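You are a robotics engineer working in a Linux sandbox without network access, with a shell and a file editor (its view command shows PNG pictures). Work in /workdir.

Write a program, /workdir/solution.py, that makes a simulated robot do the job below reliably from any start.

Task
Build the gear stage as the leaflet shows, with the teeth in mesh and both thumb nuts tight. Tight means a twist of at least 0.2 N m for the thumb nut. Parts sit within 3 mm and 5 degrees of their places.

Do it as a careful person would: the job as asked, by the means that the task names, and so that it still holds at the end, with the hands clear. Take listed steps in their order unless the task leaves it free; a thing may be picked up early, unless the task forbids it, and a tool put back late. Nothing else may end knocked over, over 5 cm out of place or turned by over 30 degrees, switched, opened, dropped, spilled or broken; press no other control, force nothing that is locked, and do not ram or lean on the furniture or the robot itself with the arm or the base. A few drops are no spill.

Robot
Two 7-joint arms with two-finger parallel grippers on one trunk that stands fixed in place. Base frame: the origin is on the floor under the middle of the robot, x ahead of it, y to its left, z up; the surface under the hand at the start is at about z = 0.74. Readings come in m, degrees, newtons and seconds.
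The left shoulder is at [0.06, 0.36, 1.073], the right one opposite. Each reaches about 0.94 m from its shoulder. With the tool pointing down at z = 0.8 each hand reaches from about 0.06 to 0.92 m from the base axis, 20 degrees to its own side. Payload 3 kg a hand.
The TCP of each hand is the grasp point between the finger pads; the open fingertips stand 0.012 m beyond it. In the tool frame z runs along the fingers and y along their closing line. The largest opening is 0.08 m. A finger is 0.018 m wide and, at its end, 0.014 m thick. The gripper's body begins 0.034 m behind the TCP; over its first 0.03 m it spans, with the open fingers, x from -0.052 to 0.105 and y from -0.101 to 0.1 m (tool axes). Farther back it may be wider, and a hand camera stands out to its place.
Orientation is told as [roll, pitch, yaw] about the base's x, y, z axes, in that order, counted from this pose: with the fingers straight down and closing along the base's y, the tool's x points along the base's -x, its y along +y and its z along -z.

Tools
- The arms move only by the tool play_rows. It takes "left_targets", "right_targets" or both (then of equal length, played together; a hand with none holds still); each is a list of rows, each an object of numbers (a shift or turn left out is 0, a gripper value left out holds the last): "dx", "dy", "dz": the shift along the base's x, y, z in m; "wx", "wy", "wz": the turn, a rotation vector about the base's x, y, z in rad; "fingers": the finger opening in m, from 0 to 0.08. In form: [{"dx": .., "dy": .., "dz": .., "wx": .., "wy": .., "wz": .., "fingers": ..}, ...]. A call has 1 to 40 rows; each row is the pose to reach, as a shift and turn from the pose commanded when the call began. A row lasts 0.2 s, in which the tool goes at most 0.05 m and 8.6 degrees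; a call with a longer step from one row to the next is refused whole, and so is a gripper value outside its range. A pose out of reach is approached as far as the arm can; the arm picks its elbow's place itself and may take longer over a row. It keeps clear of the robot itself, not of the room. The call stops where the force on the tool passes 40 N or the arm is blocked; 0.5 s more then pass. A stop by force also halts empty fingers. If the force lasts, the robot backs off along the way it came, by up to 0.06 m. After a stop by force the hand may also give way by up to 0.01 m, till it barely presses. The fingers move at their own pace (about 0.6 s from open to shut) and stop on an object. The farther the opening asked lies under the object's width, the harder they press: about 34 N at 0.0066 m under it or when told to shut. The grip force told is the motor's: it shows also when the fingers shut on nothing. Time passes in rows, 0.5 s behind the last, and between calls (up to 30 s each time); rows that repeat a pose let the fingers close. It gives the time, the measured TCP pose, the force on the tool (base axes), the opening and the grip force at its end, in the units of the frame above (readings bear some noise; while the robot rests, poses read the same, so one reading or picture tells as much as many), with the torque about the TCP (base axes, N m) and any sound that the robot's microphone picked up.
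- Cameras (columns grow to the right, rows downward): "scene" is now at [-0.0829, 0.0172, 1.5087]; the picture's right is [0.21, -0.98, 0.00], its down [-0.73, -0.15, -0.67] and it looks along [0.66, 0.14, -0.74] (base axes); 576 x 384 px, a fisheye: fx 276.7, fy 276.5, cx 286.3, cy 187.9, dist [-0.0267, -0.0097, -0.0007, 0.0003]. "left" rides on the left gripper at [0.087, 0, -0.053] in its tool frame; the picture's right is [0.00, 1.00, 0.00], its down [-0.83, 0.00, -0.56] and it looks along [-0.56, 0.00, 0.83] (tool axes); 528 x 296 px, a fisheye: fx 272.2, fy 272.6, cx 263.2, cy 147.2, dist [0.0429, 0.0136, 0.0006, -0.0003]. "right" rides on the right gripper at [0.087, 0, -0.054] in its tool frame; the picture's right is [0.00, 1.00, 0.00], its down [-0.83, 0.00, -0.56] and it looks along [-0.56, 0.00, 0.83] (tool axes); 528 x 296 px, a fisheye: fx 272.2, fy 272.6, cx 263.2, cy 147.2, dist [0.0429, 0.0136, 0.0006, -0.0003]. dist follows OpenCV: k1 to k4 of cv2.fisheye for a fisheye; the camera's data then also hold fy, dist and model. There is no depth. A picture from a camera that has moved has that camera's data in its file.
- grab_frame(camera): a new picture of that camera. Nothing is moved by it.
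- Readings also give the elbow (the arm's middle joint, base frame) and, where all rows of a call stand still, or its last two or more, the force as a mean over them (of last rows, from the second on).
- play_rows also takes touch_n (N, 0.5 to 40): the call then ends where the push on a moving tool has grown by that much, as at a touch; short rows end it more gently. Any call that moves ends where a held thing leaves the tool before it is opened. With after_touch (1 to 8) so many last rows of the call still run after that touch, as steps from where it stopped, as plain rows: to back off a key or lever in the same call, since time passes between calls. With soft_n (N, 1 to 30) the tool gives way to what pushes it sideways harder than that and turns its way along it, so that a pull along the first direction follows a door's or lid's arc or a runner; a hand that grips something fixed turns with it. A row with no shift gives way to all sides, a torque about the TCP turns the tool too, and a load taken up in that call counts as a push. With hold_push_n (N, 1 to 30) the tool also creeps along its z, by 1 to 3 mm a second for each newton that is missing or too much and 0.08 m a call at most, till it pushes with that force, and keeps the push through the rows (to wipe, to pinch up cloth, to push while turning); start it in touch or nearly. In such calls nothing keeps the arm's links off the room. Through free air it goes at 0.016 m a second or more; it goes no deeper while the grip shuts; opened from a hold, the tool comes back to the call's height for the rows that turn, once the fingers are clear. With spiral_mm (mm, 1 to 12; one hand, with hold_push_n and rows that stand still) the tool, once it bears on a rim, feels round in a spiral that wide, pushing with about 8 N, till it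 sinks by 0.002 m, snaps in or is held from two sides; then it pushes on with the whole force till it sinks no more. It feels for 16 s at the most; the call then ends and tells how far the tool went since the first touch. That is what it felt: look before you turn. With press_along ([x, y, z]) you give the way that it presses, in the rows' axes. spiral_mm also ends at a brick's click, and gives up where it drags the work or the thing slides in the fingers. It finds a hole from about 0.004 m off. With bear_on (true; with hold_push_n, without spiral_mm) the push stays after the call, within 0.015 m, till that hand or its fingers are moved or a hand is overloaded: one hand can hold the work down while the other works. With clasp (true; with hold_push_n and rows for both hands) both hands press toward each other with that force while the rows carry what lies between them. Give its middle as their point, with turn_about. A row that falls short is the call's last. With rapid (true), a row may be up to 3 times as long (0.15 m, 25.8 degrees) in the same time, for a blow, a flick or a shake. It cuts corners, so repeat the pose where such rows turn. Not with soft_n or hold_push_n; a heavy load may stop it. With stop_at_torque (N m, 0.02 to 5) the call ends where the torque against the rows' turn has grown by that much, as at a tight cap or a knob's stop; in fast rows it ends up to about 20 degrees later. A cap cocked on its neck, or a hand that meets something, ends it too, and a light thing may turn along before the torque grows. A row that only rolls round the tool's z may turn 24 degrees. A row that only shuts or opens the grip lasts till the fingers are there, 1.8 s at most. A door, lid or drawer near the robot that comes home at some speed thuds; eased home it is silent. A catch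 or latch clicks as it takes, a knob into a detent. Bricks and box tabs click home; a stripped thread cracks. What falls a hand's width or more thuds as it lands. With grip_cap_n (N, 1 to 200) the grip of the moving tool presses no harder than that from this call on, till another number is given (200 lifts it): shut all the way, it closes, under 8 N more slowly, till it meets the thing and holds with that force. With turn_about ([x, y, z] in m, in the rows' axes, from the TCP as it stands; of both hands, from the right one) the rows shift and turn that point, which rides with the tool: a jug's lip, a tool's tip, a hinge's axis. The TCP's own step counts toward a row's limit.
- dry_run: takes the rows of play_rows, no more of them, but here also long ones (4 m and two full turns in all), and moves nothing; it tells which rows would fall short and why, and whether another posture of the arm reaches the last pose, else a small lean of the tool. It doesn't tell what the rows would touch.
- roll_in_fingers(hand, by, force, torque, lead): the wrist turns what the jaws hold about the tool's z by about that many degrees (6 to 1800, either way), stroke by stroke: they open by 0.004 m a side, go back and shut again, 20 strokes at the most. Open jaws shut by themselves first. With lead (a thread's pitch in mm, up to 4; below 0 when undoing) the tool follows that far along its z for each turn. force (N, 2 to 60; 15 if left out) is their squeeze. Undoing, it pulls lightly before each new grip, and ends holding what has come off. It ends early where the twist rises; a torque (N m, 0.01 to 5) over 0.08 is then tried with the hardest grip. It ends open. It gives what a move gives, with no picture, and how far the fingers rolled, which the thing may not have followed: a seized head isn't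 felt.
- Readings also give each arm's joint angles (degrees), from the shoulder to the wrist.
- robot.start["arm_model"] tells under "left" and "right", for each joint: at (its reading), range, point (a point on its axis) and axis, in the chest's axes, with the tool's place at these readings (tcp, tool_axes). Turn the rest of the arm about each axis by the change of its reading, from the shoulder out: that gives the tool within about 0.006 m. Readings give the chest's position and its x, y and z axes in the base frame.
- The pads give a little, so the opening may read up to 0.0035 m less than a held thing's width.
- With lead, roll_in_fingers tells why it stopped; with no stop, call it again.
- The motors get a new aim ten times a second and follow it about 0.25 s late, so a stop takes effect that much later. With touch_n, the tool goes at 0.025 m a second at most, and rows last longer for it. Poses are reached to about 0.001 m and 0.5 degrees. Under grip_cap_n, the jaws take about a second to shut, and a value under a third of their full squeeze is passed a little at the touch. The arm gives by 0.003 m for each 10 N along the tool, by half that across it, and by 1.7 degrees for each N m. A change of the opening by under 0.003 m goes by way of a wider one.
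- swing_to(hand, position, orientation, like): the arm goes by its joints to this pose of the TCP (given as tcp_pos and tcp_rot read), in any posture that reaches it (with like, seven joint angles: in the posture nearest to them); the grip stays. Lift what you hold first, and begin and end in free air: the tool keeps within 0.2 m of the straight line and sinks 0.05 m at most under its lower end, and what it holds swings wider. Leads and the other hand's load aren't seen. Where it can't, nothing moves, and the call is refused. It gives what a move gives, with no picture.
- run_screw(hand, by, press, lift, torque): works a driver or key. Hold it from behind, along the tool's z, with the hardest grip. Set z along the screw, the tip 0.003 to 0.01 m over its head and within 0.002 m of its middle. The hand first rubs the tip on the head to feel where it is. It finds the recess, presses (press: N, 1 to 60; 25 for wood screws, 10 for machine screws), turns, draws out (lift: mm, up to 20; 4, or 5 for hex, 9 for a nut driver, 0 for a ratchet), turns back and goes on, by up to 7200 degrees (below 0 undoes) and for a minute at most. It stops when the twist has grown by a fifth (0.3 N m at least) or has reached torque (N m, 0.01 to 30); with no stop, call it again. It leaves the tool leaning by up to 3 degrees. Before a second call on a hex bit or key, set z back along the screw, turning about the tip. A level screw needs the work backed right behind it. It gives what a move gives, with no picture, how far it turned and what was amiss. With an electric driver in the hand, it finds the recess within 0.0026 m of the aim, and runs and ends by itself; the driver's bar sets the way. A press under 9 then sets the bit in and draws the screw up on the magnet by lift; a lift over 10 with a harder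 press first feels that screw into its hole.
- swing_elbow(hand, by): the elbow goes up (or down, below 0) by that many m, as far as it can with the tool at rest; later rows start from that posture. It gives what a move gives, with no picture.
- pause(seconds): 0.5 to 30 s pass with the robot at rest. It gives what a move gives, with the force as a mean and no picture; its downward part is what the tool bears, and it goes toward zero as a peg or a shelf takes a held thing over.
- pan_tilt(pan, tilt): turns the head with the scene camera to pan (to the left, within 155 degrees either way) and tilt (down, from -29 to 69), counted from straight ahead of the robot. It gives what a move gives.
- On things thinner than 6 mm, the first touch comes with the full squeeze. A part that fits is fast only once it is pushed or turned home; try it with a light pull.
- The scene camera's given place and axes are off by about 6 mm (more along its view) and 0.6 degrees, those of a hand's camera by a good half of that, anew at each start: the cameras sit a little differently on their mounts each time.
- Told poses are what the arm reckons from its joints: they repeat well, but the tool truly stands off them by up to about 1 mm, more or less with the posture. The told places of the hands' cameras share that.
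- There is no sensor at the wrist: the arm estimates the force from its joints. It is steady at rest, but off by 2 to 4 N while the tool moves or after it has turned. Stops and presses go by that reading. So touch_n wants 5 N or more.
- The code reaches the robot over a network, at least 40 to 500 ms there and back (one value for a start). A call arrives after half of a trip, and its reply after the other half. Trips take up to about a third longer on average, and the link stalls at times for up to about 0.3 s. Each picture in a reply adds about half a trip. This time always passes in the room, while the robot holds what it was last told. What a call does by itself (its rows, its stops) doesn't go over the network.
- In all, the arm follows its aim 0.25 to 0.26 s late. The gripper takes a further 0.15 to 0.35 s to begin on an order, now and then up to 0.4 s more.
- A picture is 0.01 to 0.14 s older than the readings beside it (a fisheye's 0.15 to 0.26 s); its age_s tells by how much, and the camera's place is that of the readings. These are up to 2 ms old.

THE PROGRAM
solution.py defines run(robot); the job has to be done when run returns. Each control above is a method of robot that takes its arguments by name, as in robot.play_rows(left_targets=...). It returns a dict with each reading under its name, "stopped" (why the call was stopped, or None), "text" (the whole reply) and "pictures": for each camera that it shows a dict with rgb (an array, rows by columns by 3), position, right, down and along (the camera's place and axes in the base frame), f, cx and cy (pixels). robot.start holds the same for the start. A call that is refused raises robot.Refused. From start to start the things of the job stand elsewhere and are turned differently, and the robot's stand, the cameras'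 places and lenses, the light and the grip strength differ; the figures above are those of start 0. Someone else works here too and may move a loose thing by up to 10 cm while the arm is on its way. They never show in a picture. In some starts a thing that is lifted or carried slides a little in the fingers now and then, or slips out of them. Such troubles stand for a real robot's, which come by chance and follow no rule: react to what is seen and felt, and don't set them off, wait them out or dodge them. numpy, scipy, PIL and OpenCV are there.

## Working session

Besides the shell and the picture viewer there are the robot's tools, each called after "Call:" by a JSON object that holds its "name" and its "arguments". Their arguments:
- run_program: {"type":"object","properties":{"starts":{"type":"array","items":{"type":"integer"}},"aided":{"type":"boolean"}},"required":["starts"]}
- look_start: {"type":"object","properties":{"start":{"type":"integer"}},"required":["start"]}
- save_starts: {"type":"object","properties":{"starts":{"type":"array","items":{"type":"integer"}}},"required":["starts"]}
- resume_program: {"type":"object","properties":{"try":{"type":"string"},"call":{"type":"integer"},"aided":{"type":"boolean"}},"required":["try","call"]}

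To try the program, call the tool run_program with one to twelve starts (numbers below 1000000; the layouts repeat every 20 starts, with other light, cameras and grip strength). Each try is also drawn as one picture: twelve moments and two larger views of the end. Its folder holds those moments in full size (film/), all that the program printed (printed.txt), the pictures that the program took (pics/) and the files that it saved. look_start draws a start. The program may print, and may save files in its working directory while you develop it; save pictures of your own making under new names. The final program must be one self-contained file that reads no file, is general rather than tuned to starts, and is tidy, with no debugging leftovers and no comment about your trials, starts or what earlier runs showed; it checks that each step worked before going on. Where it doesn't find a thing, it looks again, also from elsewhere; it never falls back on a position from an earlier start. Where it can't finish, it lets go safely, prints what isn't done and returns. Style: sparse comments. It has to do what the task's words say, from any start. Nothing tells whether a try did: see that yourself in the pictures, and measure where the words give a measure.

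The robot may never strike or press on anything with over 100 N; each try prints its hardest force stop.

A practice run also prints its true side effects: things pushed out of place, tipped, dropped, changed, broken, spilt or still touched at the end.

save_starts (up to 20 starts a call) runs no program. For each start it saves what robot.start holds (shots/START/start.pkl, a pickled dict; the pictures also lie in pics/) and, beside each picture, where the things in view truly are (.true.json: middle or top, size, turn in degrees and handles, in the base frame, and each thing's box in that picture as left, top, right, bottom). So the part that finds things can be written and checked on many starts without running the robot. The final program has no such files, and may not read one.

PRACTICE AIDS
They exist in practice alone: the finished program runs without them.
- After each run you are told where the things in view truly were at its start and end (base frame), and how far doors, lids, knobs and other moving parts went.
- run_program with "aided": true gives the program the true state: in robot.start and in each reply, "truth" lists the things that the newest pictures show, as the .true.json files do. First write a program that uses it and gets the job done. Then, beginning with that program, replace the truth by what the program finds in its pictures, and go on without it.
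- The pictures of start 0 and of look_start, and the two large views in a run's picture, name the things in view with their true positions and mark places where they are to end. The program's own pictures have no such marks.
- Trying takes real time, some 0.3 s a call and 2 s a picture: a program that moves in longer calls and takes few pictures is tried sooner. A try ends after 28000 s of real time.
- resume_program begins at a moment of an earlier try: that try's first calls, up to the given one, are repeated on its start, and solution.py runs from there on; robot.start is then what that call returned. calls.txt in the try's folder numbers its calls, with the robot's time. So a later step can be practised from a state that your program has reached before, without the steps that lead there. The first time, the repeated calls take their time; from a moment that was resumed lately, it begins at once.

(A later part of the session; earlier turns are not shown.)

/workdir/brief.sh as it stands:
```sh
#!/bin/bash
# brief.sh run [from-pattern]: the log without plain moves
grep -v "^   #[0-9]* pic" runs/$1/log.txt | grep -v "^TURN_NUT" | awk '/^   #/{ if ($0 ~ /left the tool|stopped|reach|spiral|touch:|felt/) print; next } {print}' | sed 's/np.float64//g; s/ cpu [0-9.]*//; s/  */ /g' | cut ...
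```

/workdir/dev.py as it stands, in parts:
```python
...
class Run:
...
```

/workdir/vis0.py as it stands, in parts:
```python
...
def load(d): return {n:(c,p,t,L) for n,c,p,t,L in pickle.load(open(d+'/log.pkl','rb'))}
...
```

```bash
cd /workdir && for s in 63 67 70 72 73; do echo $s; tail -n 2 runs/021_start$s/log.txt | cut -c1-160; ls -l --time-style=full-iso runs/021_start$s/log.txt | cut -c30-70; cat runs/021_start$s/printed.txt | tail -3; done; dmesg 2>/dev/null | tail -5; cat dev.py
```

```text
63
      long spacer 0.47 [ 0.3657 -0.0882  0.76  ] lean 0 err [-0.3 -0.2 -0. ] tilt 0 
      short spacer 0.41 [ 0.6353 -0.3189  0.7545] lean 0 err [0.3 0.1 0.5] tilt 0 cpu 2.0
 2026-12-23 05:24:13.948049587 +0000 runs
67
      output gear 0.04 [ 0.3957 -0.2263  0.7785] lean 90 err [-8.3 18.7 19.5] tilt 0 
      output gear 0.03 [ 0.3793 -0.2458  0.7792] lean 82 err [-24.7  -0.8  20.2] tilt 0 cpu 2.4
 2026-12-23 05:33:59.716070996 +0000 runs
70
      output gear 0.05 [ 0.4388 -0.3616  0.7784] lean 90 err [-25.2   5.4  19.4] tilt 0 
      output gear 0.03 [ 0.4528 -0.3532  0.7788] lean 71 err [-11.2  13.8  19.8] tilt 0 cpu 41.4
 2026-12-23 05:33:46.628070518 +0000 runs
72
      short spacer 0.51 [ 0.2745 -0.2212  0.7455] lean 0 err [-0.5 -0.2  0.5] tilt 0 
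      short spacer 0.50 [ 0.4055 -0.354   0.7455] lean 0 err [-0.5  0.   0.5] tilt 0 cpu 2.0
 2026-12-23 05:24:23.792049947 +0000 runs
73
SCAN pinion 
      pinion 0.23 [0.6505 0.2469 0.7516] lean 25  cpu 0.9
 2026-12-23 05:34:15.324071567 +0000 runs
import glob,pickle,time,sys,os,json
src=''.join(open(f).read() for f in sorted(glob.glob('/workdir/src/*.py')))
exec(compile(src,'ALL','exec'),globals())
np.set_printoptions(precision=2,suppress=True,linewidth=160)
DIRS={int(d.split('start')[1]):d for d in sorted(glob.glob('/workdir/runs/008_*')+glob.glob('/workdir/runs/009_*')+glob.glob('/workdir/runs/010_*'))}
NAMES={'brass pinion':'pinion','thumb nut':'nut','axle pin':'pin','bridge bar':'bar'}
class Log:
    def __init__(s,k,mounts=True):
        s.k=k; s.L=pickle.load(open(DIRS[k]+'/log.pkl','rb')); s.eyes={}; s.c={}
        for n,side,p,t,r in s.L: s.eyes.setdefault(side,None); s.eyes[side]=s.eyes[side] or Eye(p)
        s.truth={}
        for n,side,p,t,r in s.L:
            for o in t or []:
                if o['name'] in('gear plate','gear stage leaflet'): s.truth.setdefault(o['name'],o)
        s.kit=Frame(s.truth['gear plate']['centre'][:2]+[0.74])
        lf=s.truth['gear stage leaflet']; A=yawed(lf['yaw']+90); s.leaf=Frame(np.array(lf['centre'][:2]+[0.74])-0.0965*A[:,0],A)
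        s.kits={}
        f='/workdir/tmp/cal%d.pkl'%k
        if mounts and os.path.exists(f):
            for side,(m,kit) in pickle.load(open(f,'rb')).items(): s.eyes[side].mount=Frame(*m); s.kits[side]=Frame(*kit)
    def view(s,i):
        if i not in s.c:
            n,side,p,t,r=s.L[i]; v=View(p,s.eyes[side],r[side+'_tcp_pos'],r[side+'_opening']); v.name,v.side,v.truth,v.r,v.p=n,side,t,r,p; s.c[i]=v
        return s.c[i]
    def views(s,pre,side=None): return [s.view(i) for i,l in enumerate(s.L) if l[0].startswith(pre) and side in(None,l[1])]
def draw(v,items,centre=None,half=None,z=3,camera=None):
    cam=camera or v.camera
    im=cv2.resize(v.image,None,fx=z,fy=z,interpolation=cv2.INTER_CUBIC)
    for o,f,*col in items:
        loc=cam.inverse().times(f); e=loc.inverse().pos
        sh=o.shown(e[None])[0]
        for u in (v.pixels(loc.out(o.middle[sh]))+0.5)*z-0.5:
            if np.abs(u).max()<1e4: cv2.circle(im,tuple(np.round(u*8).astype(int)),8 if z>1 else 4,col[0] if col else (0,255,0),-1,cv2.LINE_AA,3)
    if centre is not None:
        c=(v.pixels(cam.into(centre))*z).astype(int); h=int(round(half*z)); im=cv2.copyMakeBorder(im,h,h,h,h,0); c=np.clip(c,0,np.array(v.SIZE)*z-2).astype(int); im=im[c[1]:c[1]+2*h,c[0]:c[0]+2*h]
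    return np.ascontiguousarray(im[::-1,::-1])
def sheet(ims,cols,f='/workdir/tmp/a.png'):
    ims=list(ims)
    while len(ims)%cols: ims.append(ims[0]*0)
    cv2.imwrite(f,np.vstack([np.hstack(ims[i:i+cols]) for i in range(0,len(ims),cols)])[...,::-1])
def label(im,t): return cv2.putText(im,t,(3,14),0,0.45,(255,255,0),1,cv2.LINE_AA)
def ortho(v,frame,z,x0,x1,y0,y1,res):
    xs=np.arange(x1,x0,-res); ys=np.arange(y1,y0,-res)
    X=np.stack(np.broadcast_arrays(xs[:,None],ys[None,:],z),-1)
    uv=np.float32(v.pixels(v.camera.into(frame.out(X))))
    return cv2.remap(v.image,uv,None,cv2.INTER_CUBIC), lookup(v.field(0),uv)[...,3]
def gridded(im,x0,x1,y0,y1,res,step=0.01):
    o=im.copy()
    for x in np.arange(np.ceil(x0/step),np.floor(x1/step)+1):
        r=int(round((x1-x*step)/res)); cv2.line(o,(0,r),(im.shape[1],r),(0,255,0),1); cv2.putText(im,'%d'%round(x*step*1e3),(2,r-2),0,0.4,(255,255,0))
    for y in np.arange(np.ceil(y0/step),np.floor(y1/step)+1):
        c=int(round((y1-y*step)/res)); cv2.line(o,(c,0),(c,im.shape[0]),(0,255,0),1); cv2.putText(im,'%d'%round(y*step*1e3),(c+2,12),0,0.4,(255,255,0))
    return cv2.addWeighted(im,.8,o,.2,0)
def true_frame(t,kit=None):
    return Frame(t['centre'],yawed(t['yaw']))
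def scenery(G,kit,pins=False):
    return fixture_solids(kit)+ground_solids(kit)[1:]+solids_of('bar',Frame(kit.out([BAR_X,0,0.025])))+[Cylinder(kit,xy,0.005,0,0.067) for xy in HOLDERS]
def tilt_of(kind,f):
    a=float(lean_of(f.axis)); return a if 'gear' in kind or kind=='nut' else min(a,180-a)
def heldframe(v):
    if v.name.startswith('heldpin'): kind,dz='pin',0.024
    else: kind=' '.join(v.name.split()[1:-1]); dz=float(v.name.split()[-1])
    return NAMES.get(kind,kind),Frame((0,0,dz),TOOL_DOWN)
class Run:
    def __init__(s,d):
        s.P,M=pickle.load(open('/workdir/runs/'+d+'/log.pkl','rb')); s.eyes={}; s.kits={}
        for n,side,p,t,r in s.P[:2]: s.eyes[side]=Eye(p)
        for side,m in zip(('right','left'),list(M.values())[-2:]): s.eyes[side].mount=Frame(*m[:2]); s.kits[side]=Frame(*m[2:])
        import re
        l=[l for l in open('/workdir/runs/'+d+'/log.txt') if l.startswith('LOCATE')][1]; v=[float(x) for x in re.findall(r'-?\d+\.\d*',l)]
        s.leaf=Frame(v[1:4],yawed(v[4]))
    def view(s,i):
        n,side,p,t,r=s.P[i]; v=View(p,s.eyes[side],r[side+'_tcp_pos'],r[side+'_opening']); v.name,v.side,v.truth,v.r=n,side,t,r; return v
    def bench(s,side,n):
        b=Bench(s.kits[side],s.leaf); b.built=[(k,seat) for k,seats in STEPS for seat in seats][:n]; return b
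class Stub:
    def __init__(s,k): s.start=pickle.load(open('/workdir/shots/%d/start.pkl'%(k%20),'rb'))
def finder(R,k,side,n):
    F=Builder(Stub(k)); F.bench=R.bench(side,n); F.hand=F.hands[side=='right']; F.kits={h:R.kits[h.side] for h in F.hands}; return F
def loose_from_truth(truth,skip=()):
    out=[]
    for t in truth:
        kind=NAMES.get(t['name'],t['name'])
        if kind in KINDS and kind not in skip: out.append(Part(kind,Frame(t['centre'],yawed(t['yaw']+90) if kind=='bar' else np.eye(3)),1.0))
    return out
def ptx(p,truth):
    T=[t for t in truth if NAMES.get(t['name'],t['name'])==p.kind]; t=min(T,key=lambda t:np.linalg.norm(t['centre']-p.frame.pos)) if T else None
    e=(p.frame.pos-t['centre'])*1e3 if t else np.full(3,99.)
    return '%.2f %s lean %.0f %s'%(p.score,np.round(p.frame.pos,3).tolist(),lean_of(p.frame.axis),'TRUE %s tilt %s'%(np.round(e,1),t['tilt']) if np.linalg.norm(e)<15 else 'false')
def samples(pattern='*'):
    import re
    for d in sorted(glob.glob('/workdir/runs/%s/log.txt'%pattern)):
        S=[l for l in open(d) if l.startswith('SAMPLE')]
        if S:
            name=d.split('/')[-2]; R=Run(name)
            for l in S:
                m=re.match(r'SAMPLE (\d+) (\d+) (.*)',l); yield R,int(name.split('start')[1]),int(m.group(1)),int(m.group(2)),eval(m.group(3))
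```

```bash
cd /workdir && grep -n "ATTEMPT\|DONE" runs/021_start69/log.txt | tail -28 | head -10; ./brief.sh 021_start69 | grep -n -A12 "ATTEMPT nut" | head -24
```

```text
136:DONE pin
137:ATTEMPT pinion t 161.5
160:ATTEMPT pinion t 208.7
188:DONE pinion
189:ATTEMPT short spacer t 257.4
214:DONE short spacer
215:ATTEMPT double gear t 295.0
241:DONE double gear
242:ATTEMPT output gear t 342.4
271:DONE output gear
133:ATTEMPT nut t 484.2
134-SCAN nut 
135- nut 0.45 [ 0.3327 -0.0417 0.757 ] lean 0 err [-0.3 0.3 -0. ] tilt 0
136-FIT_STANDING nut 1 0.4661 [ 0.0634 0.045 -1.1756] err [-0.2 0.3 -1.2] tilt 0
137-CHOOSE_GRASP right nut 0.3438 True [0. 0. 0.0075] 0.0396 [ 0.3327 -0.0417 0.7645] [0. 0. 0.]
138-FIT_HELD nut 0.3752 [0.1485 0. 0.0486] tip 0.0 err [1.1 0. 0.1] tilt 0
139-KIT 0.5553 0.5026 [0.2535 0.4824 0. ] 0.1378
140- #246 t513 r {'touch_n': 8} [0.4049, -0.0674, 0.8406] [0.0, -0.2, 0.1] 0.0252 [0.3, 0.2, 0.5] q3 37.6 stopped in row 6 (right hand): the force on the tool changed by as much as was asked; th
141-FIT_STANDING nut 1 0.4649 [-0.8718 -0.0306 -0.7614] err [ 0.4 1. -0.8] tilt 0
142-DONE nut
143:ATTEMPT nut t 655.2
144-SCAN nut 
145- nut 0.47 [ 0.4942 -0.3447 0.748 ] lean 0 err [0.2 0.3 0. ] tilt 0
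146-FIT_STANDING nut 1 0.4975 [ 0.0068 -0.1976 -1.1697] err [ 0.2 0.1 -1.2] tilt 0
147-CHOOSE_GRASP right nut 0.3812 False [0.006 0. 0.0065] 0.0396 [ 0.4957 -0.3389 0.7545] [ 0. -0. 75.]
148- #327 t681 r {'touch_n': 6} [0.4759, -0.2339, 0.7632] [0.2, 0.0, 75.1] 0.0254 [0.4, 0.7, 2.8] q3 16.7 stopped in row 7 (right hand): the force on the tool changed by as much as was asked; th
149-AGAIN nut
150:ATTEMPT nut t 684.3
151-SCAN nut 
152- nut 0.47 [ 0.4739 -0.2386 0.757 ] lean 0 err [-0.1 0.4 -0. ] tilt 0
153-FIT_STANDING nut 1 0.4542 [ 0.5535 -0.2467 -1.123 ] err [ 0.4 0.1 -1.1] tilt 0
154-CHOOSE_GRASP right nut 0.3819 False [-0.006 0. 0.0065] 0.0396 [ 0.4797 -0.2402 0.7635] [ -0. -0. 165.]
155- #341 t709 r {'touch_n': 6} [0.4807, -0.2407, 0.7637] [0.0, 0.1, 165.0] 0.0254 [-0.1, -0.4, 0.3] q3 24.4 stopped in row 7 (right hand): the force on the tool changed by as much as was asked;
156-AGAIN nut
```

```bash
cd /workdir && awk '/ATTEMPT output gear/{c++} c>=1 && c<=4' runs/021_start61/log.txt | sed 's/np.float64//g; s/  */ /g' | cut -c1-250 | head -70
```

```text
ATTEMPT output gear t 317.9
 #146 t322 l [0.309, -0.3333, 0.8476] [-0.1, 0.1, -90.0] 0.0802 [-1.0, -2.5, -1.2] q3 43.7 
 #147 pic 44 left
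 #148 t325 l [0.274, -0.3455, 0.8611] [-0.2, -11.7, -41.6] 0.0802 [-0.3, -0.3, -1.6] q3 46.1 left hand out of reach, approached as far as the arm can: row 9 (row 9: the arm would meet the other arm; short by 0.005 m and 6.0 degrees)
 #149 t327 l [0.2744, -0.345, 0.8663] [-0.1, -11.7, -41.7] 0.0802 [1.0, 0.9, 0.2] q3 51.4 
 #150 t330 l [0.2796, -0.352, 0.8653] [-0.1, -4.1, -80.2] 0.0802 [-0.9, -0.6, -1.3] q3 73.0 left hand out of reach, approached as far as the arm can: row 7 (row 7: the arm would meet the other arm; short by 0.001 m and 7.0 degrees)
 #151 t332 l [0.3878, -0.2953, 0.8751] [0.0, -22.0, -134.8] 0.0802 [-3.3, -3.6, 0.6] q3 80.1 
 #152 pic 45 left
SCAN output gear 
 output gear 0.32 [ 0.3096 -0.3743 0.7591] lean 17 err [-1.4 -0.3 0.1] tilt 17 cpu 0.9
FIT_STANDING output gear 1 0.154 [-0.1542 -0.2857 0.1653] err [-1.5 -0.5 0.3] tilt 17 cpu 0.1
CHOOSE_GRASP left output gear 0.5612 True [0. 0. 0.013] 0.037 [ 0.3059 -0.3743 0.7716] [ 0. 16.68 -179.8025] cpu 2.1
 #153 t339 l [0.3247, -0.3558, 0.85] [-0.1, 7.7, -169.2] 0.0369 [-2.9, -1.2, -1.0] q3 68.5 left hand out of reach, approached as far as the arm can: row 9 (row 9: the arm would meet the other arm; short by 0.006 m and 3.0 degrees)
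TROUBLE output gear the way was not free (out of reach)
 #154 t340 l [0.3249, -0.3556, 0.8497] [-0.1, 7.6, -169.1] 0.0369 [-3.0, -1.8, -0.9] q3 68.5 left hand out of reach, approached as far as the arm can: row 1 (row 1: the arm would meet the other arm; short by 0.015 m and 0.0 degrees)
 #155 t341 l [0.3366, -0.3077, 0.8654] [0.0, 7.7, -169.1] 0.0369 [-3.3, -1.0, 0.4] q3 71.6 
 #156 t344 l [0.407, -0.0799, 0.8537] [0.0, 0.1, -164.9] 0.0802 [-3.3, -2.9, 1.7] q3 78.2 
 #157 pic 46 left
 #158 t350 l [0.3017, -0.0807, 0.8755] [0.2, -20.4, -13.7] 0.0802 [2.5, 0.6, -2.5] q3 79.6 
 #159 t352 l [0.2933, -0.0805, 0.8782] [0.0, -22.1, 0.3] 0.0802 [0.8, 0.6, -3.1] q3 64.4 
 #160 pic 47 left
 #161 t355 l [0.4009, -0.0784, 0.8531] [0.0, 0.0, -44.9] 0.0802 [-0.7, -0.6, -1.9] q3 65.1 
 #162 pic 48 left
REFIT_KIT [ 0.4032 -0.0809 0.74 ] -0.1001 cpu 1.0
ATTEMPT output gear t 354.7
 #163 t358 l [0.2811, -0.2667, 0.8743] [0.2, -22.0, -75.1] 0.0802 [-1.6, -2.0, -0.8] q3 62.1 
 #164 pic 49 left
 #165 t361 l [0.3877, -0.2954, 0.8745] [-0.1, -22.3, -135.2] 0.0802 [-4.0, -2.7, -0.5] q3 73.3 
 #166 pic 50 left
SCAN output gear 
 output gear 0.20 [ 0.3101 -0.375 0.7585] lean 17 err [-0.9 -1. -0.5] tilt 17 cpu 0.9
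 #167 t365 l [0.269, -0.3274, 0.8745] [0.2, -22.0, -58.5] 0.0802 [1.4, 0.3, 1.5] q3 56.3 left hand out of reach, approached as far as the arm can: row 11 (row 11: the arm would meet the other arm; short by 0.01 m and 6.0 degrees)
 #168 t366 l [0.269, -0.3273, 0.8744] [0.1, -22.0, -58.1] 0.0802 [2.0, -0.4, 0.6] q3 56.2 left hand out of reach, approached as far as the arm can: row 1 (row 1: the arm would meet the other arm; short by 0.005 m and 6.0 degrees)
 #169 t371 l [0.289, -0.3447, 0.8679] [0.0, -0.3, -159.9] 0.0802 [-3.4, -2.0, 0.9] q3 91.8 left hand out of reach, approached as far as the arm can: row 16 (row 16: the arm would meet the other arm; short by 0.001 m and 3.0 degrees)
TROUBLE output gear no look at [ 0.31 -0.37 0.76]
 #170 t375 l [0.4066, -0.0796, 0.8541] [0.0, 0.0, -165.0] 0.0802 [-2.1, -0.9, 0.2] q3 84.3 
 #171 pic 51 left
 #172 t381 l [0.3003, -0.0808, 0.8765] [-0.1, -20.4, -13.6] 0.0802 [3.1, 0.9, -0.8] q3 87.4 
 #173 t383 l [0.2909, -0.0807, 0.8787] [-0.2, -21.7, -0.1] 0.0802 [2.4, 0.2, -0.5] q3 93.7 
 #174 pic 52 left
 #175 t386 l [0.4001, -0.0788, 0.8539] [0.0, 0.0, -45.1] 0.0802 [-0.1, 1.0, -1.3] q3 85.1 
 #176 pic 53 left
REFIT_KIT [ 0.4049 -0.081 0.74 ] -0.1031 cpu 1.0
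ATTEMPT output gear t 385.6
 #177 t390 l [0.3242, -0.2586, 0.8936] [0.1, -21.9, -90.1] 0.0802 [-0.9, -0.6, -2.1] q3 83.3 
 #178 pic 54 left
 #179 t392 l [0.4029, -0.2921, 0.8941] [-0.1, -21.9, -135.3] 0.0802 [-3.0, -2.8, -1.3] q3 81.9 
 #180 pic 55 left
SCAN output gear 
 output gear 0.16 [ 0.3101 -0.3755 0.7577] lean 17 err [-0.9 -1.5 -1.3] tilt 17 cpu 1.1
 #181 t397 l [0.3002, -0.3451, 0.9197] [-0.2, 0.0, -44.7] 0.0802 [0.0, -0.1, -0.3] q3 68.6 
 #182 pic 56 left
SCAN output gear 
 output gear 0.29 [ 0.3097 -0.3748 0.7577] lean 17 err [-1.3 -0.8 -1.3] tilt 17 cpu 0.8
FIT_STANDING output gear 1 0.4244 [-0.2518 0.317 0.705 ] err [-1.6 -0.5 -0.6] tilt 17 cpu 0.1
CHOOSE_GRASP left output gear 0.6256 True [0. 0. 0.013] 0.037 [ 0.3058 -0.3748 0.7701] [ -0. -17.4996 -0.2366] cpu 1.9
 #183 t403 l [0.3, -0.351, 0.9056] [0.0, -3.1, -36.8] 0.0369 [0.1, -1.2, -0.2] q3 82.5 left hand out of reach, approached as far as the arm can: row 2 (row 2: the arm would meet the other arm; short by 0.005 m and 3.0 degrees)
TROUBLE output gear the way was not free (out of reach)
 #184 t406 l [0.2936, -0.081, 0.8779] [-0.2, -21.9, 0.3] 0.0802 [1.7, -0.6, -1.7] q3 92.5 
 #185 pic 57 left
 #186 t409 l [0.4031, -0.0793, 0.8538] [-0.1, 0.0, -44.8] 0.0802 [-0.6, 1.2, -0.2] q3 84.6 
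 #187 pic 58 left
 #188 t413 l [0.4079, -0.0788, 0.8535] [-0.1, -0.3, -135.0] 0.0802 [-2.0, -1.0, 3.0] q3 84.1 
 #189 pic 59 left
REFIT_KIT [ 0.4049 -0.0811 0.74 ] 0.007 cpu 0.7
ATTEMPT output gear t 412.6
 #190 t416 l [0.3387, -0.2668, 0.8725] [-0.2, -21.8, -104.6] 0.0802 [-1.4, -1.3, 0.6] q3 79.7 
 #191 pic 60 left
 #192 t419 l [0.2547, -0.2778, 0.8728] [-0.1, -22.0, -59.4] 0.0802 [-0.7, -0.5, -0.7] q3 76.8 
 #193 pic 61 left
```

```bash
cd /workdir && cat probe.py; cat runs/019_start1/printed.txt | cut -c1-200 | head -50; cat runs/018_start1/printed.txt | cut -c1-200 | head -40
```

```text
def _run(robot):
    L, R = Hand(robot, 'left'), Hand(robot, 'right')
    def why(h): return [l[-110:] for l in h.reply['text'].split('\n') if 'reach' in l]
    R.go((0.42, -0.62, 1.04), (0, 0, 0)); L.go((0.45, -0.1, 1.0), (0, 0, -90))
    for park in ((0.42, -0.62, 1.04), (0.25, -0.76, 1.04), (0.1, -0.8, 1.04)):
        R.go(park); print('park', park, R.read('joint angles'), R.read('elbow'))
        for x, y, yaw in ((0.288, -0.349, -52), (0.31, -0.374, -140), (0.26, -0.33, -100), (0.26, -0.33, -20), (0.26, -0.33, -200)):
            ok = [L.go((0.36, -0.2, 0.85), (0, 0, yaw)), L.go((x, y, 0.85))]; w = why(L); ok.append(L.rise(0.1))
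            print('  left', x, y, yaw, ok, L.pos.round(3), w, why(L))
            L.go((0.36, -0.2, 0.85))
    L.go((0.25, 0.76, 1.04), (0, 0, 0), via=[((0.45, 0.2, 1.04), None)]); print(L.read('joint angles'))
    for like in ((-130, 20, 160, 130, 0, 60, -30), (55, -10, 0, 130, 0, 55, -55)):
        t = robot.t
        L.reply = robot.swing_to(hand='left', position=list(map(float, L.pos)), orientation=[0, 0, 0], like=list(like)); print(L.read('joint angles'), L.read('tcp_pos'), robot.t - t, L.reply['stopped'])
park (0.42, -0.62, 1.04) [-10.5, -17.2, -24.5, 140.6, -8.6, 55.4, -29.3] [0.032, -0.39, 1.3969]
  left 0.288 -0.349 -52 [True, True, True] [ 0.288 -0.349  0.95 ] [] []
  left 0.31 -0.374 -140 [True, True, True] [ 0.31  -0.374  0.95 ] [] []
  left 0.26 -0.33 -100 [True, True, True] [ 0.26 -0.33  0.95] [] []
  left 0.26 -0.33 -20 [True, True, True] [ 0.26 -0.33  0.95] [] []
  left 0.26 -0.33 -200 [True, True, True] [ 0.26 -0.33  0.95] [] []
park (0.25, -0.76, 1.04) [-22.2, -21.0, -40.8, 140.4, -16.1, 56.8, -52.3] [-0.011, -0.389, 1.3901]
  left 0.288 -0.349 -52 [True, True, True] [ 0.288 -0.349  0.95 ] [] []
  left 0.31 -0.374 -140 [True, True, True] [ 0.31  -0.374  0.95 ] [] []
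  left 0.26 -0.33 -100 [True, True, True] [ 0.26 -0.33  0.95] [] []
  left 0.26 -0.33 -20 [True, True, True] [ 0.26 -0.33  0.95] [] []
  left 0.26 -0.33 -200 [True, True, True] [ 0.26 -0.33  0.95] [] []
park (0.1, -0.8, 1.04) [-31.3, -25.5, -50.8, 140.1, -23.0, 58.7, -66.9] [-0.0489, -0.368, 1.3811]
  left 0.288 -0.349 -52 [True, True, True] [ 0.288 -0.349  0.95 ] [] []
  left 0.31 -0.374 -140 [True, True, True] [ 0.31  -0.374  0.95 ] [] []
  left 0.26 -0.33 -100 [True, True, True] [ 0.26 -0.33  0.95] [] []
  left 0.26 -0.33 -20 [True, True, True] [ 0.26 -0.33  0.95] [] []
  left 0.26 -0.33 -200 [True, True, True] [ 0.26 -0.33  0.95] [] []
[-155.4, 74.6, 111.5, 134.8, -63.9, 93.5, -16.8]
[-156.6, 72.1, 111.3, 135.1, -62.5, 91.3, -17.7] [0.2497, 0.7596, 1.0401] 0.8999999999999773 None
[-1.5, -31.8, -59.0, 139.4, -30.7, 62.0, -40.6] [0.25, 0.7595, 1.0399] 6.600000000000023 None
t 154 calls 72 pics 0 cpu 1 mem 85
every row is in reach ['stopped', 'text', 'every row is in reach', 'truth', 'pictures']
left (0.42, -0.62) 0.31 -0.37 ['ok', 'ok', 'ok', 'ok', 'ok', 'ok', 'ok']
left (0.42, -0.62) 0.28 -0.33 ['ok', 'ok', 'ok', 'ok', 'ok', 'ok', 'ok']
left (0.42, -0.62) 0.27 -0.25 ['ok', 'ok', 'ok', 'ok', 'ok', 'ok', 'ok']
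left (0.42, -0.62) 0.33 -0.42 ['short', 'short', 'short', 'short', 'short', 'short', 'short']
left (0.2, -0.8) 0.31 -0.37 ['ok', 'ok', 'ok', 'ok', 'ok', 'ok', 'ok']
left (0.2, -0.8) 0.28 -0.33 ['ok', 'ok', 'ok', 'ok', 'ok', 'ok', 'ok']
left (0.2, -0.8) 0.27 -0.25 ['ok', 'ok', 'ok', 'ok', 'ok', 'ok', 'ok']
left (0.2, -0.8) 0.33 -0.42 ['short', 'short', 'short', 'short', 'short', 'short', 'short']
right 0.31 -0.37 0 q3 before 5.1 False [-57.6, -96.0, 89.3, 173.8, 89.9, 96.1, -51.5] [-0.039, -0.0502, 1.0409] ['right hand out of reach, approached as far as the arm can: row 5 (row 5: joint 2, 4 at
right 0.31 -0.37 120 q3 before 21.8 False [-57.7, -96.8, 89.4, 173.7, 89.9, 96.7, -171.1] [-0.038, -0.051, 1.0361] ['right hand out of reach, approached as far as the arm can: row 5 (row 5: joint 2, 4
right 0.28 -0.33 0 q3 before 75.0 False [-48.1, -98.4, 86.7, 173.9, 87.7, 98.5, -41.8] [-0.0881, -0.0721, 1.0311] ['right hand out of reach, approached as far as the arm can: row 5 (row 5: joint 2, 4 
right 0.28 -0.33 120 q3 before 33.8 False [-48.5, -98.7, 86.8, 173.7, 87.5, 98.8, -162.2] [-0.0861, -0.0709, 1.0301] ['right hand out of reach, approached as far as the arm can: row 5 (row 5: joint 2,
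right 0.26 -0.3 0 q3 before 74.7 False [-42.7, -92.2, 83.5, 173.8, 83.9, 92.8, -36.7] [-0.117, -0.085, 1.0701] ['right hand out of reach, approached as far as the arm can: row 5 (row 5: joint 4 at its
right 0.26 -0.3 120 q3 before 23.3 False [-42.6, -90.3, 83.2, 173.7, 83.3, 90.9, -156.3] [-0.1168, -0.086, 1.0809] ['right hand out of reach, approached as far as the arm can: row 5 (row 5: joint 4 at
t 76 calls 28 pics 0 cpu 1 mem 85
```

```bash
cd /workdir && python3 - <<'E'
from dev import *
R=Run('021_start61')
for i in (36,40,43,44,45,49,56):
    n,side,p,t,r=R.P[i]
    print(i,side,'L',r['left_tcp_pos'],r['left_joint angles'],r['left_elbow'],'R',r['right_tcp_pos'],r['right_tcp_rot'],r['right_joint angles'],r['right_elbow'])
s=pickle.load(open('shots/1/start.pkl','rb'))
for k,v in s['arm_model']['right'].items(): print(k,np.round(v,3).tolist())
E
grep -n "swing\|like" runs/021_start61/log.txt | cut -c1-260
```

```text
36 right L [0.3497, 0.7507, 1.0599] [-63.5, -9.7, 9.7, 131.2, 2.0, 58.6, -55.0] [0.0838, 0.3779, 1.3982] R [0.6401, -0.3182, 0.8359] [-0.2, 0.2, -0.1] [-31.0, 32.4, 35.0, 118.8, -30.3, 37.9, 24.5] [0.2791, -0.4359, 1.3042]
40 left L [0.5234, 0.3351, 0.8408] [-34.6, 14.7, 34.7, 143.8, -19.1, 25.3, 16.7] [0.2071, 0.404, 1.362] R [0.3502, -0.7498, 1.0598] [0.1, 0.0, 0.0] [-52.0, -9.7, -1.4, 131.4, -0.2, 58.4, -53.2] [0.0761, -0.383, 1.3979]
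43 left L [0.4036, -0.0805, 0.8643] [2.0, 31.2, 50.0, 123.5, -36.8, 41.5, -13.1] [0.2668, 0.29, 1.316] R [0.3502, -0.75, 1.0596] [0.1, 0.0, 0.0] [-51.9, -9.7, -1.4, 131.4, -0.2, 58.4, -53.2] [0.0761, -0.383, 1.3979]
44 left L [0.309, -0.3333, 0.8476] [40.4, 59.1, 43.7, 75.8, -42.3, 61.7, 0.0] [0.2531, 0.1211, 1.1841] R [0.3499, -0.7503, 1.0596] [0.1, 0.0, 0.0] [-51.9, -9.7, -1.4, 131.4, -0.2, 58.4, -53.2] [0.0761, -0.383, 1.3979]
45 left L [0.3878, -0.2953, 0.8751] [9.7, 83.7, 80.1, 82.2, -65.8, 65.9, -48.8] [0.357, 0.2269, 1.0942] R [0.3499, -0.7501, 1.0596] [0.1, 0.0, 0.0] [-51.9, -9.7, -1.4, 131.4, -0.2, 58.3, -53.2] [0.0761, -0.383, 1.3979]
49 left L [0.2811, -0.2667, 0.8743] [12.2, 54.7, 62.1, 110.7, -78.5, 38.0, 42.1] [0.318, 0.2292, 1.224] R [0.3506, -0.7498, 1.0598] [0.1, 0.0, 0.0] [-51.8, -9.7, -1.5, 131.4, -0.2, 58.3, -53.1] [0.0761, -0.383, 1.3979]
56 left L [0.3002, -0.3451, 0.9197] [32.3, 68.1, 68.6, 70.6, -61.7, 78.6, 51.1] [0.2759, 0.1319, 1.1629] R [0.3504, -0.7498, 1.06] [0.1, 0.0, 0.0] [-51.7, -9.7, -1.5, 131.4, -0.2, 58.4, -53.1] [0.0762, -0.3839, 1.3979]
at [1.89, -33.08, -0.13, 146.31, -0.13, 66.68, 1.7]
range [[-164.0, 164.0], [-99.0, 99.0], [-164.0, 164.0], [6.0, 174.0], [-164.0, 164.0], [-33.0, 179.0], [-209.0, 119.0]]
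point [[0.06, -0.36, 0.0], [0.06, -0.36, 0.0], [-0.112, -0.366, 0.265], [-0.043, -0.364, 0.31], [0.342, -0.352, 0.234], [0.342, -0.352, 0.234], [0.43, -0.349, 0.127]]
axis [[0.0, 0.0, 1.0], [-0.033, 1.0, 0.0], [-0.546, -0.018, 0.838], [-0.031, 1.0, 0.001], [0.918, 0.029, -0.394], [-0.032, 1.0, -0.001], [0.002, -0.001, -1.0]]
8:   #6 t13 l {'hand': 'left', 'position': [np.float64(0.35), np.float64(0.75), np.float64(1.06)], 'orientation': [0, 0, 0], 'like': [-53, -12, 0, 135, 0, 57, -53]} [0.3497, 0.7498, 1.0602] [0.1, -0.1, -0.1] 0.0802 [0.8, -1.7, 3.4] q3 -2.4 
197:   #129 t282 r {'hand': 'right', 'position': [np.float64(0.35), np.float64(-0.75), np.float64(1.06)], 'orientation': [0, 0, 0], 'like': [-53, -12, 0, 135, 0, 57, -53]} [0.3499, -0.7495, 1.0598] [0.1, -0.1, -0.1] 0.0277 [-2.5, 0.0, -2.3] q3 -1.4 
343:   #229 t496 l {'hand': 'left', 'position': [np.float64(0.35), np.float64(0.75), np.float64(1.06)], 'orientation': [0, 0, 0], 'like': [-53, -12, 0, 135, 0, 57, -53]} [0.3502, 0.7493, 1.0607] [-0.1, 0.0, 0.0] 0.0798 [3.6, 1.6, -1.2] q3 -1.3 
488:   #314 t702 l {'hand': 'left', 'position': [np.float64(0.35), np.float64(0.75), np.float64(1.06)], 'orientation': [0, 0, 0], 'like': [-53, -12, 0, 135, 0, 57, -53]} [0.3501, 0.7503, 1.0601] [0.0, -0.1, 0.1] 0.0376 [1.7, 0.8, -3.5] q3 0.8 Traceback (most recent call last):
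  File "<stdin>", line 7, in <module>
    return _wrapfunc(a, 'round', decimals=decimals, out=out)
    return _wrapit(obj, method, *args, **kwds)
    result = getattr(arr, method)(*args, **kwds)
numpy._core._exceptions._UFuncOutputCastingError: Cannot cast ufunc 'multiply' output from dtype('float64') to dtype('bool') with casting rule 'same_kind'
```

```bash
cd /workdir && grep -n "ATTEMPT nut\|TROUBLE\|DONE nut" runs/021_start68/log.txt runs/021_start76/log.txt | cut -c1-120; awk '/ATTEMPT nut/{c++} c>=1' runs/021_start68/log.txt | sed 's/np.float64//g; s/  */ /g' | grep -B32 -A3 -m1 "^TROUBLE" | cut -c1-170
```

```text
runs/021_start68/log.txt:339:ATTEMPT nut t 491.5
runs/021_start68/log.txt:450:DONE nut
runs/021_start68/log.txt:451:ATTEMPT nut t 671.2
runs/021_start68/log.txt:471:ATTEMPT nut t 713.5
runs/021_start68/log.txt:491:ATTEMPT nut t 745.2
runs/021_start68/log.txt:584:TROUBLE nut the turn was stopped (stopped in row 8 (right hand): the force on the tool pass
runs/021_start68/log.txt:593:ATTEMPT nut t 941.0
runs/021_start68/log.txt:619:TROUBLE nut it is not between the fingers
runs/021_start68/log.txt:628:ATTEMPT nut t 1016.1
runs/021_start68/log.txt:691:DONE nut
runs/021_start76/log.txt:168:TROUBLE pinion it is not seen in its place
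runs/021_start76/log.txt:361:ATTEMPT nut t 597.0
runs/021_start76/log.txt:464:DONE nut
runs/021_start76/log.txt:465:ATTEMPT nut t 771.7
runs/021_start76/log.txt:485:ATTEMPT nut t 804.0
runs/021_start76/log.txt:570:TROUBLE nut the turn was stopped (stopped in row 8 (left hand): the force on the tool passe
runs/021_start76/log.txt:579:ATTEMPT nut t 961.5
runs/021_start76/log.txt:596:TROUBLE nut the turn was stopped (stopped in row 2 (left hand): the force on the tool passe
runs/021_start76/log.txt:605:ATTEMPT nut t 1001.4
runs/021_start76/log.txt:636:DONE nut
TURN_NUT 175 -0.04 cpu 0.0
 #379 t872 r [0.5016, 0.0058, 0.8326] [-0.2, 0.5, 172.8] 0.0369 [-3.6, 4.0, -0.5] q3 37.8 
 #380 t874 r {'grip_cap_n': 28} [0.5013, 0.007, 0.8327] [-0.3, 0.4, 172.4] 0.025 [-2.1, 10.7, 0.3] q3 37.7 
 #381 t876 r [0.4991, 0.007, 0.832] [-0.1, 0.5, -2.7] 0.0248 [-8.2, 7.2, -0.2] q3 6.3 
 #382 t879 r [0.4992, 0.007, 0.832] [0.0, 0.4, -2.7] 0.0369 [-0.7, 1.4, -0.4] q3 6.4 
TURN_NUT 175 -0.14 cpu 0.0
 #383 t881 r [0.5019, 0.0054, 0.8325] [0.0, 0.3, 173.1] 0.0369 [-3.4, 3.7, -0.3] q3 37.9 
 #384 t883 r {'grip_cap_n': 28} [0.5013, 0.0068, 0.8324] [-0.1, 0.2, 172.8] 0.025 [-1.6, 8.9, 0.4] q3 37.8 
 #385 t886 r [0.4976, 0.007, 0.8318] [-0.2, 0.4, -2.7] 0.0248 [-12.5, 2.8, 0.3] q3 6.1 
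 #386 t889 r [0.4975, 0.007, 0.8317] [-0.1, 0.4, -3.0] 0.0369 [-1.9, 1.4, -2.8] q3 6.1 
TURN_NUT 175 -0.01 cpu 0.0
 #387 t891 r [0.5016, 0.0051, 0.8315] [-0.1, 0.5, 172.9] 0.0369 [-3.4, 3.7, -0.3] q3 37.5 
 #388 t893 r {'grip_cap_n': 28} [0.5012, 0.0065, 0.8311] [-0.3, 0.5, 172.5] 0.0248 [-3.7, 7.0, -1.0] q3 37.4 
 #389 t896 r [0.4982, 0.0072, 0.8301] [-0.3, 0.4, -2.6] 0.0248 [-7.7, 5.6, -1.2] q3 5.9 
 #390 t898 r [0.4983, 0.0072, 0.8301] [-0.2, 0.4, -2.7] 0.0367 [-0.4, 1.4, -1.7] q3 5.9 
TURN_NUT 175 0.1 cpu 0.0
 #391 t900 r [0.5016, 0.0053, 0.8311] [-0.1, 0.3, 172.8] 0.0367 [-3.5, 5.3, -1.5] q3 37.5 
 #392 t902 r {'grip_cap_n': 28} [0.5012, 0.0067, 0.8308] [-0.1, 0.3, 172.7] 0.0248 [-4.3, 8.5, 0.0] q3 37.4 
 #393 t905 r [0.4988, 0.007, 0.8302] [-0.3, 0.1, -2.5] 0.0248 [-8.1, 4.8, -1.1] q3 5.6 
 #394 t907 r [0.4988, 0.007, 0.8303] [-0.3, 0.1, -2.5] 0.0369 [-0.1, 1.9, -0.5] q3 5.6 
TURN_NUT 175 0.04 cpu 0.0
 #395 t910 r [0.5016, 0.0057, 0.8306] [-0.5, 0.4, 172.8] 0.0369 [-4.8, 4.3, 0.4] q3 37.5 
 #396 t912 r {'grip_cap_n': 28} [0.5013, 0.0063, 0.8303] [-0.5, 0.2, 172.5] 0.025 [-2.5, 9.3, 0.7] q3 37.5 
 #397 t914 r [0.4985, 0.007, 0.8302] [-0.1, 0.3, -2.8] 0.0248 [-9.3, 3.4, -0.1] q3 5.7 
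 #398 t916 r [0.4985, 0.007, 0.8302] [0.0, 0.2, -2.7] 0.0369 [-1.0, 0.3, -1.8] q3 5.7 
TURN_NUT 175 0.02 cpu 0.0
 #399 t919 r [0.5015, 0.0054, 0.8306] [-0.2, 0.1, 173.1] 0.0369 [-1.3, 4.0, -1.1] q3 37.6 
 #400 t921 r {'grip_cap_n': 28} [0.5006, 0.0068, 0.8301] [-0.2, 0.0, 172.8] 0.0249 [-3.1, 8.2, -0.6] q3 37.6 
 #401 t924 r [0.5015, 0.0071, 0.8304] [0.0, 0.1, -2.6] 0.0255 [-2.1, 6.7, -0.8] q3 5.6 
 #402 t926 r [0.5015, 0.0071, 0.8304] [0.0, 0.0, -2.8] 0.0363 [-0.8, 2.1, -1.9] q3 5.5 
TURN_NUT 175 0.09 cpu 0.0
 #403 t928 r [0.5014, 0.0057, 0.8302] [-0.1, 0.3, 131.7] 0.0363 [-2.7, 4.7, -0.4] q3 30.0 stopped in row 8 (right hand): the force on the tool passed its limit at 40 N (t
TROUBLE nut the turn was stopped (stopped in row 8 (right hand): the force on the tool passed its limit at 40 N (the readings are from after the stop); the commanded pose
 #404 t929 r [0.5016, 0.005, 0.8635] [-0.2, 0.3, 131.5] 0.0363 [-2.8, 3.4, -0.7] q3 32.8 
 #405 t932 r [0.5077, -0.0841, 0.853] [-0.1, 0.0, 134.9] 0.0799 [-2.7, 5.4, -0.2] q3 33.2 
 #406 pic 73 right
```

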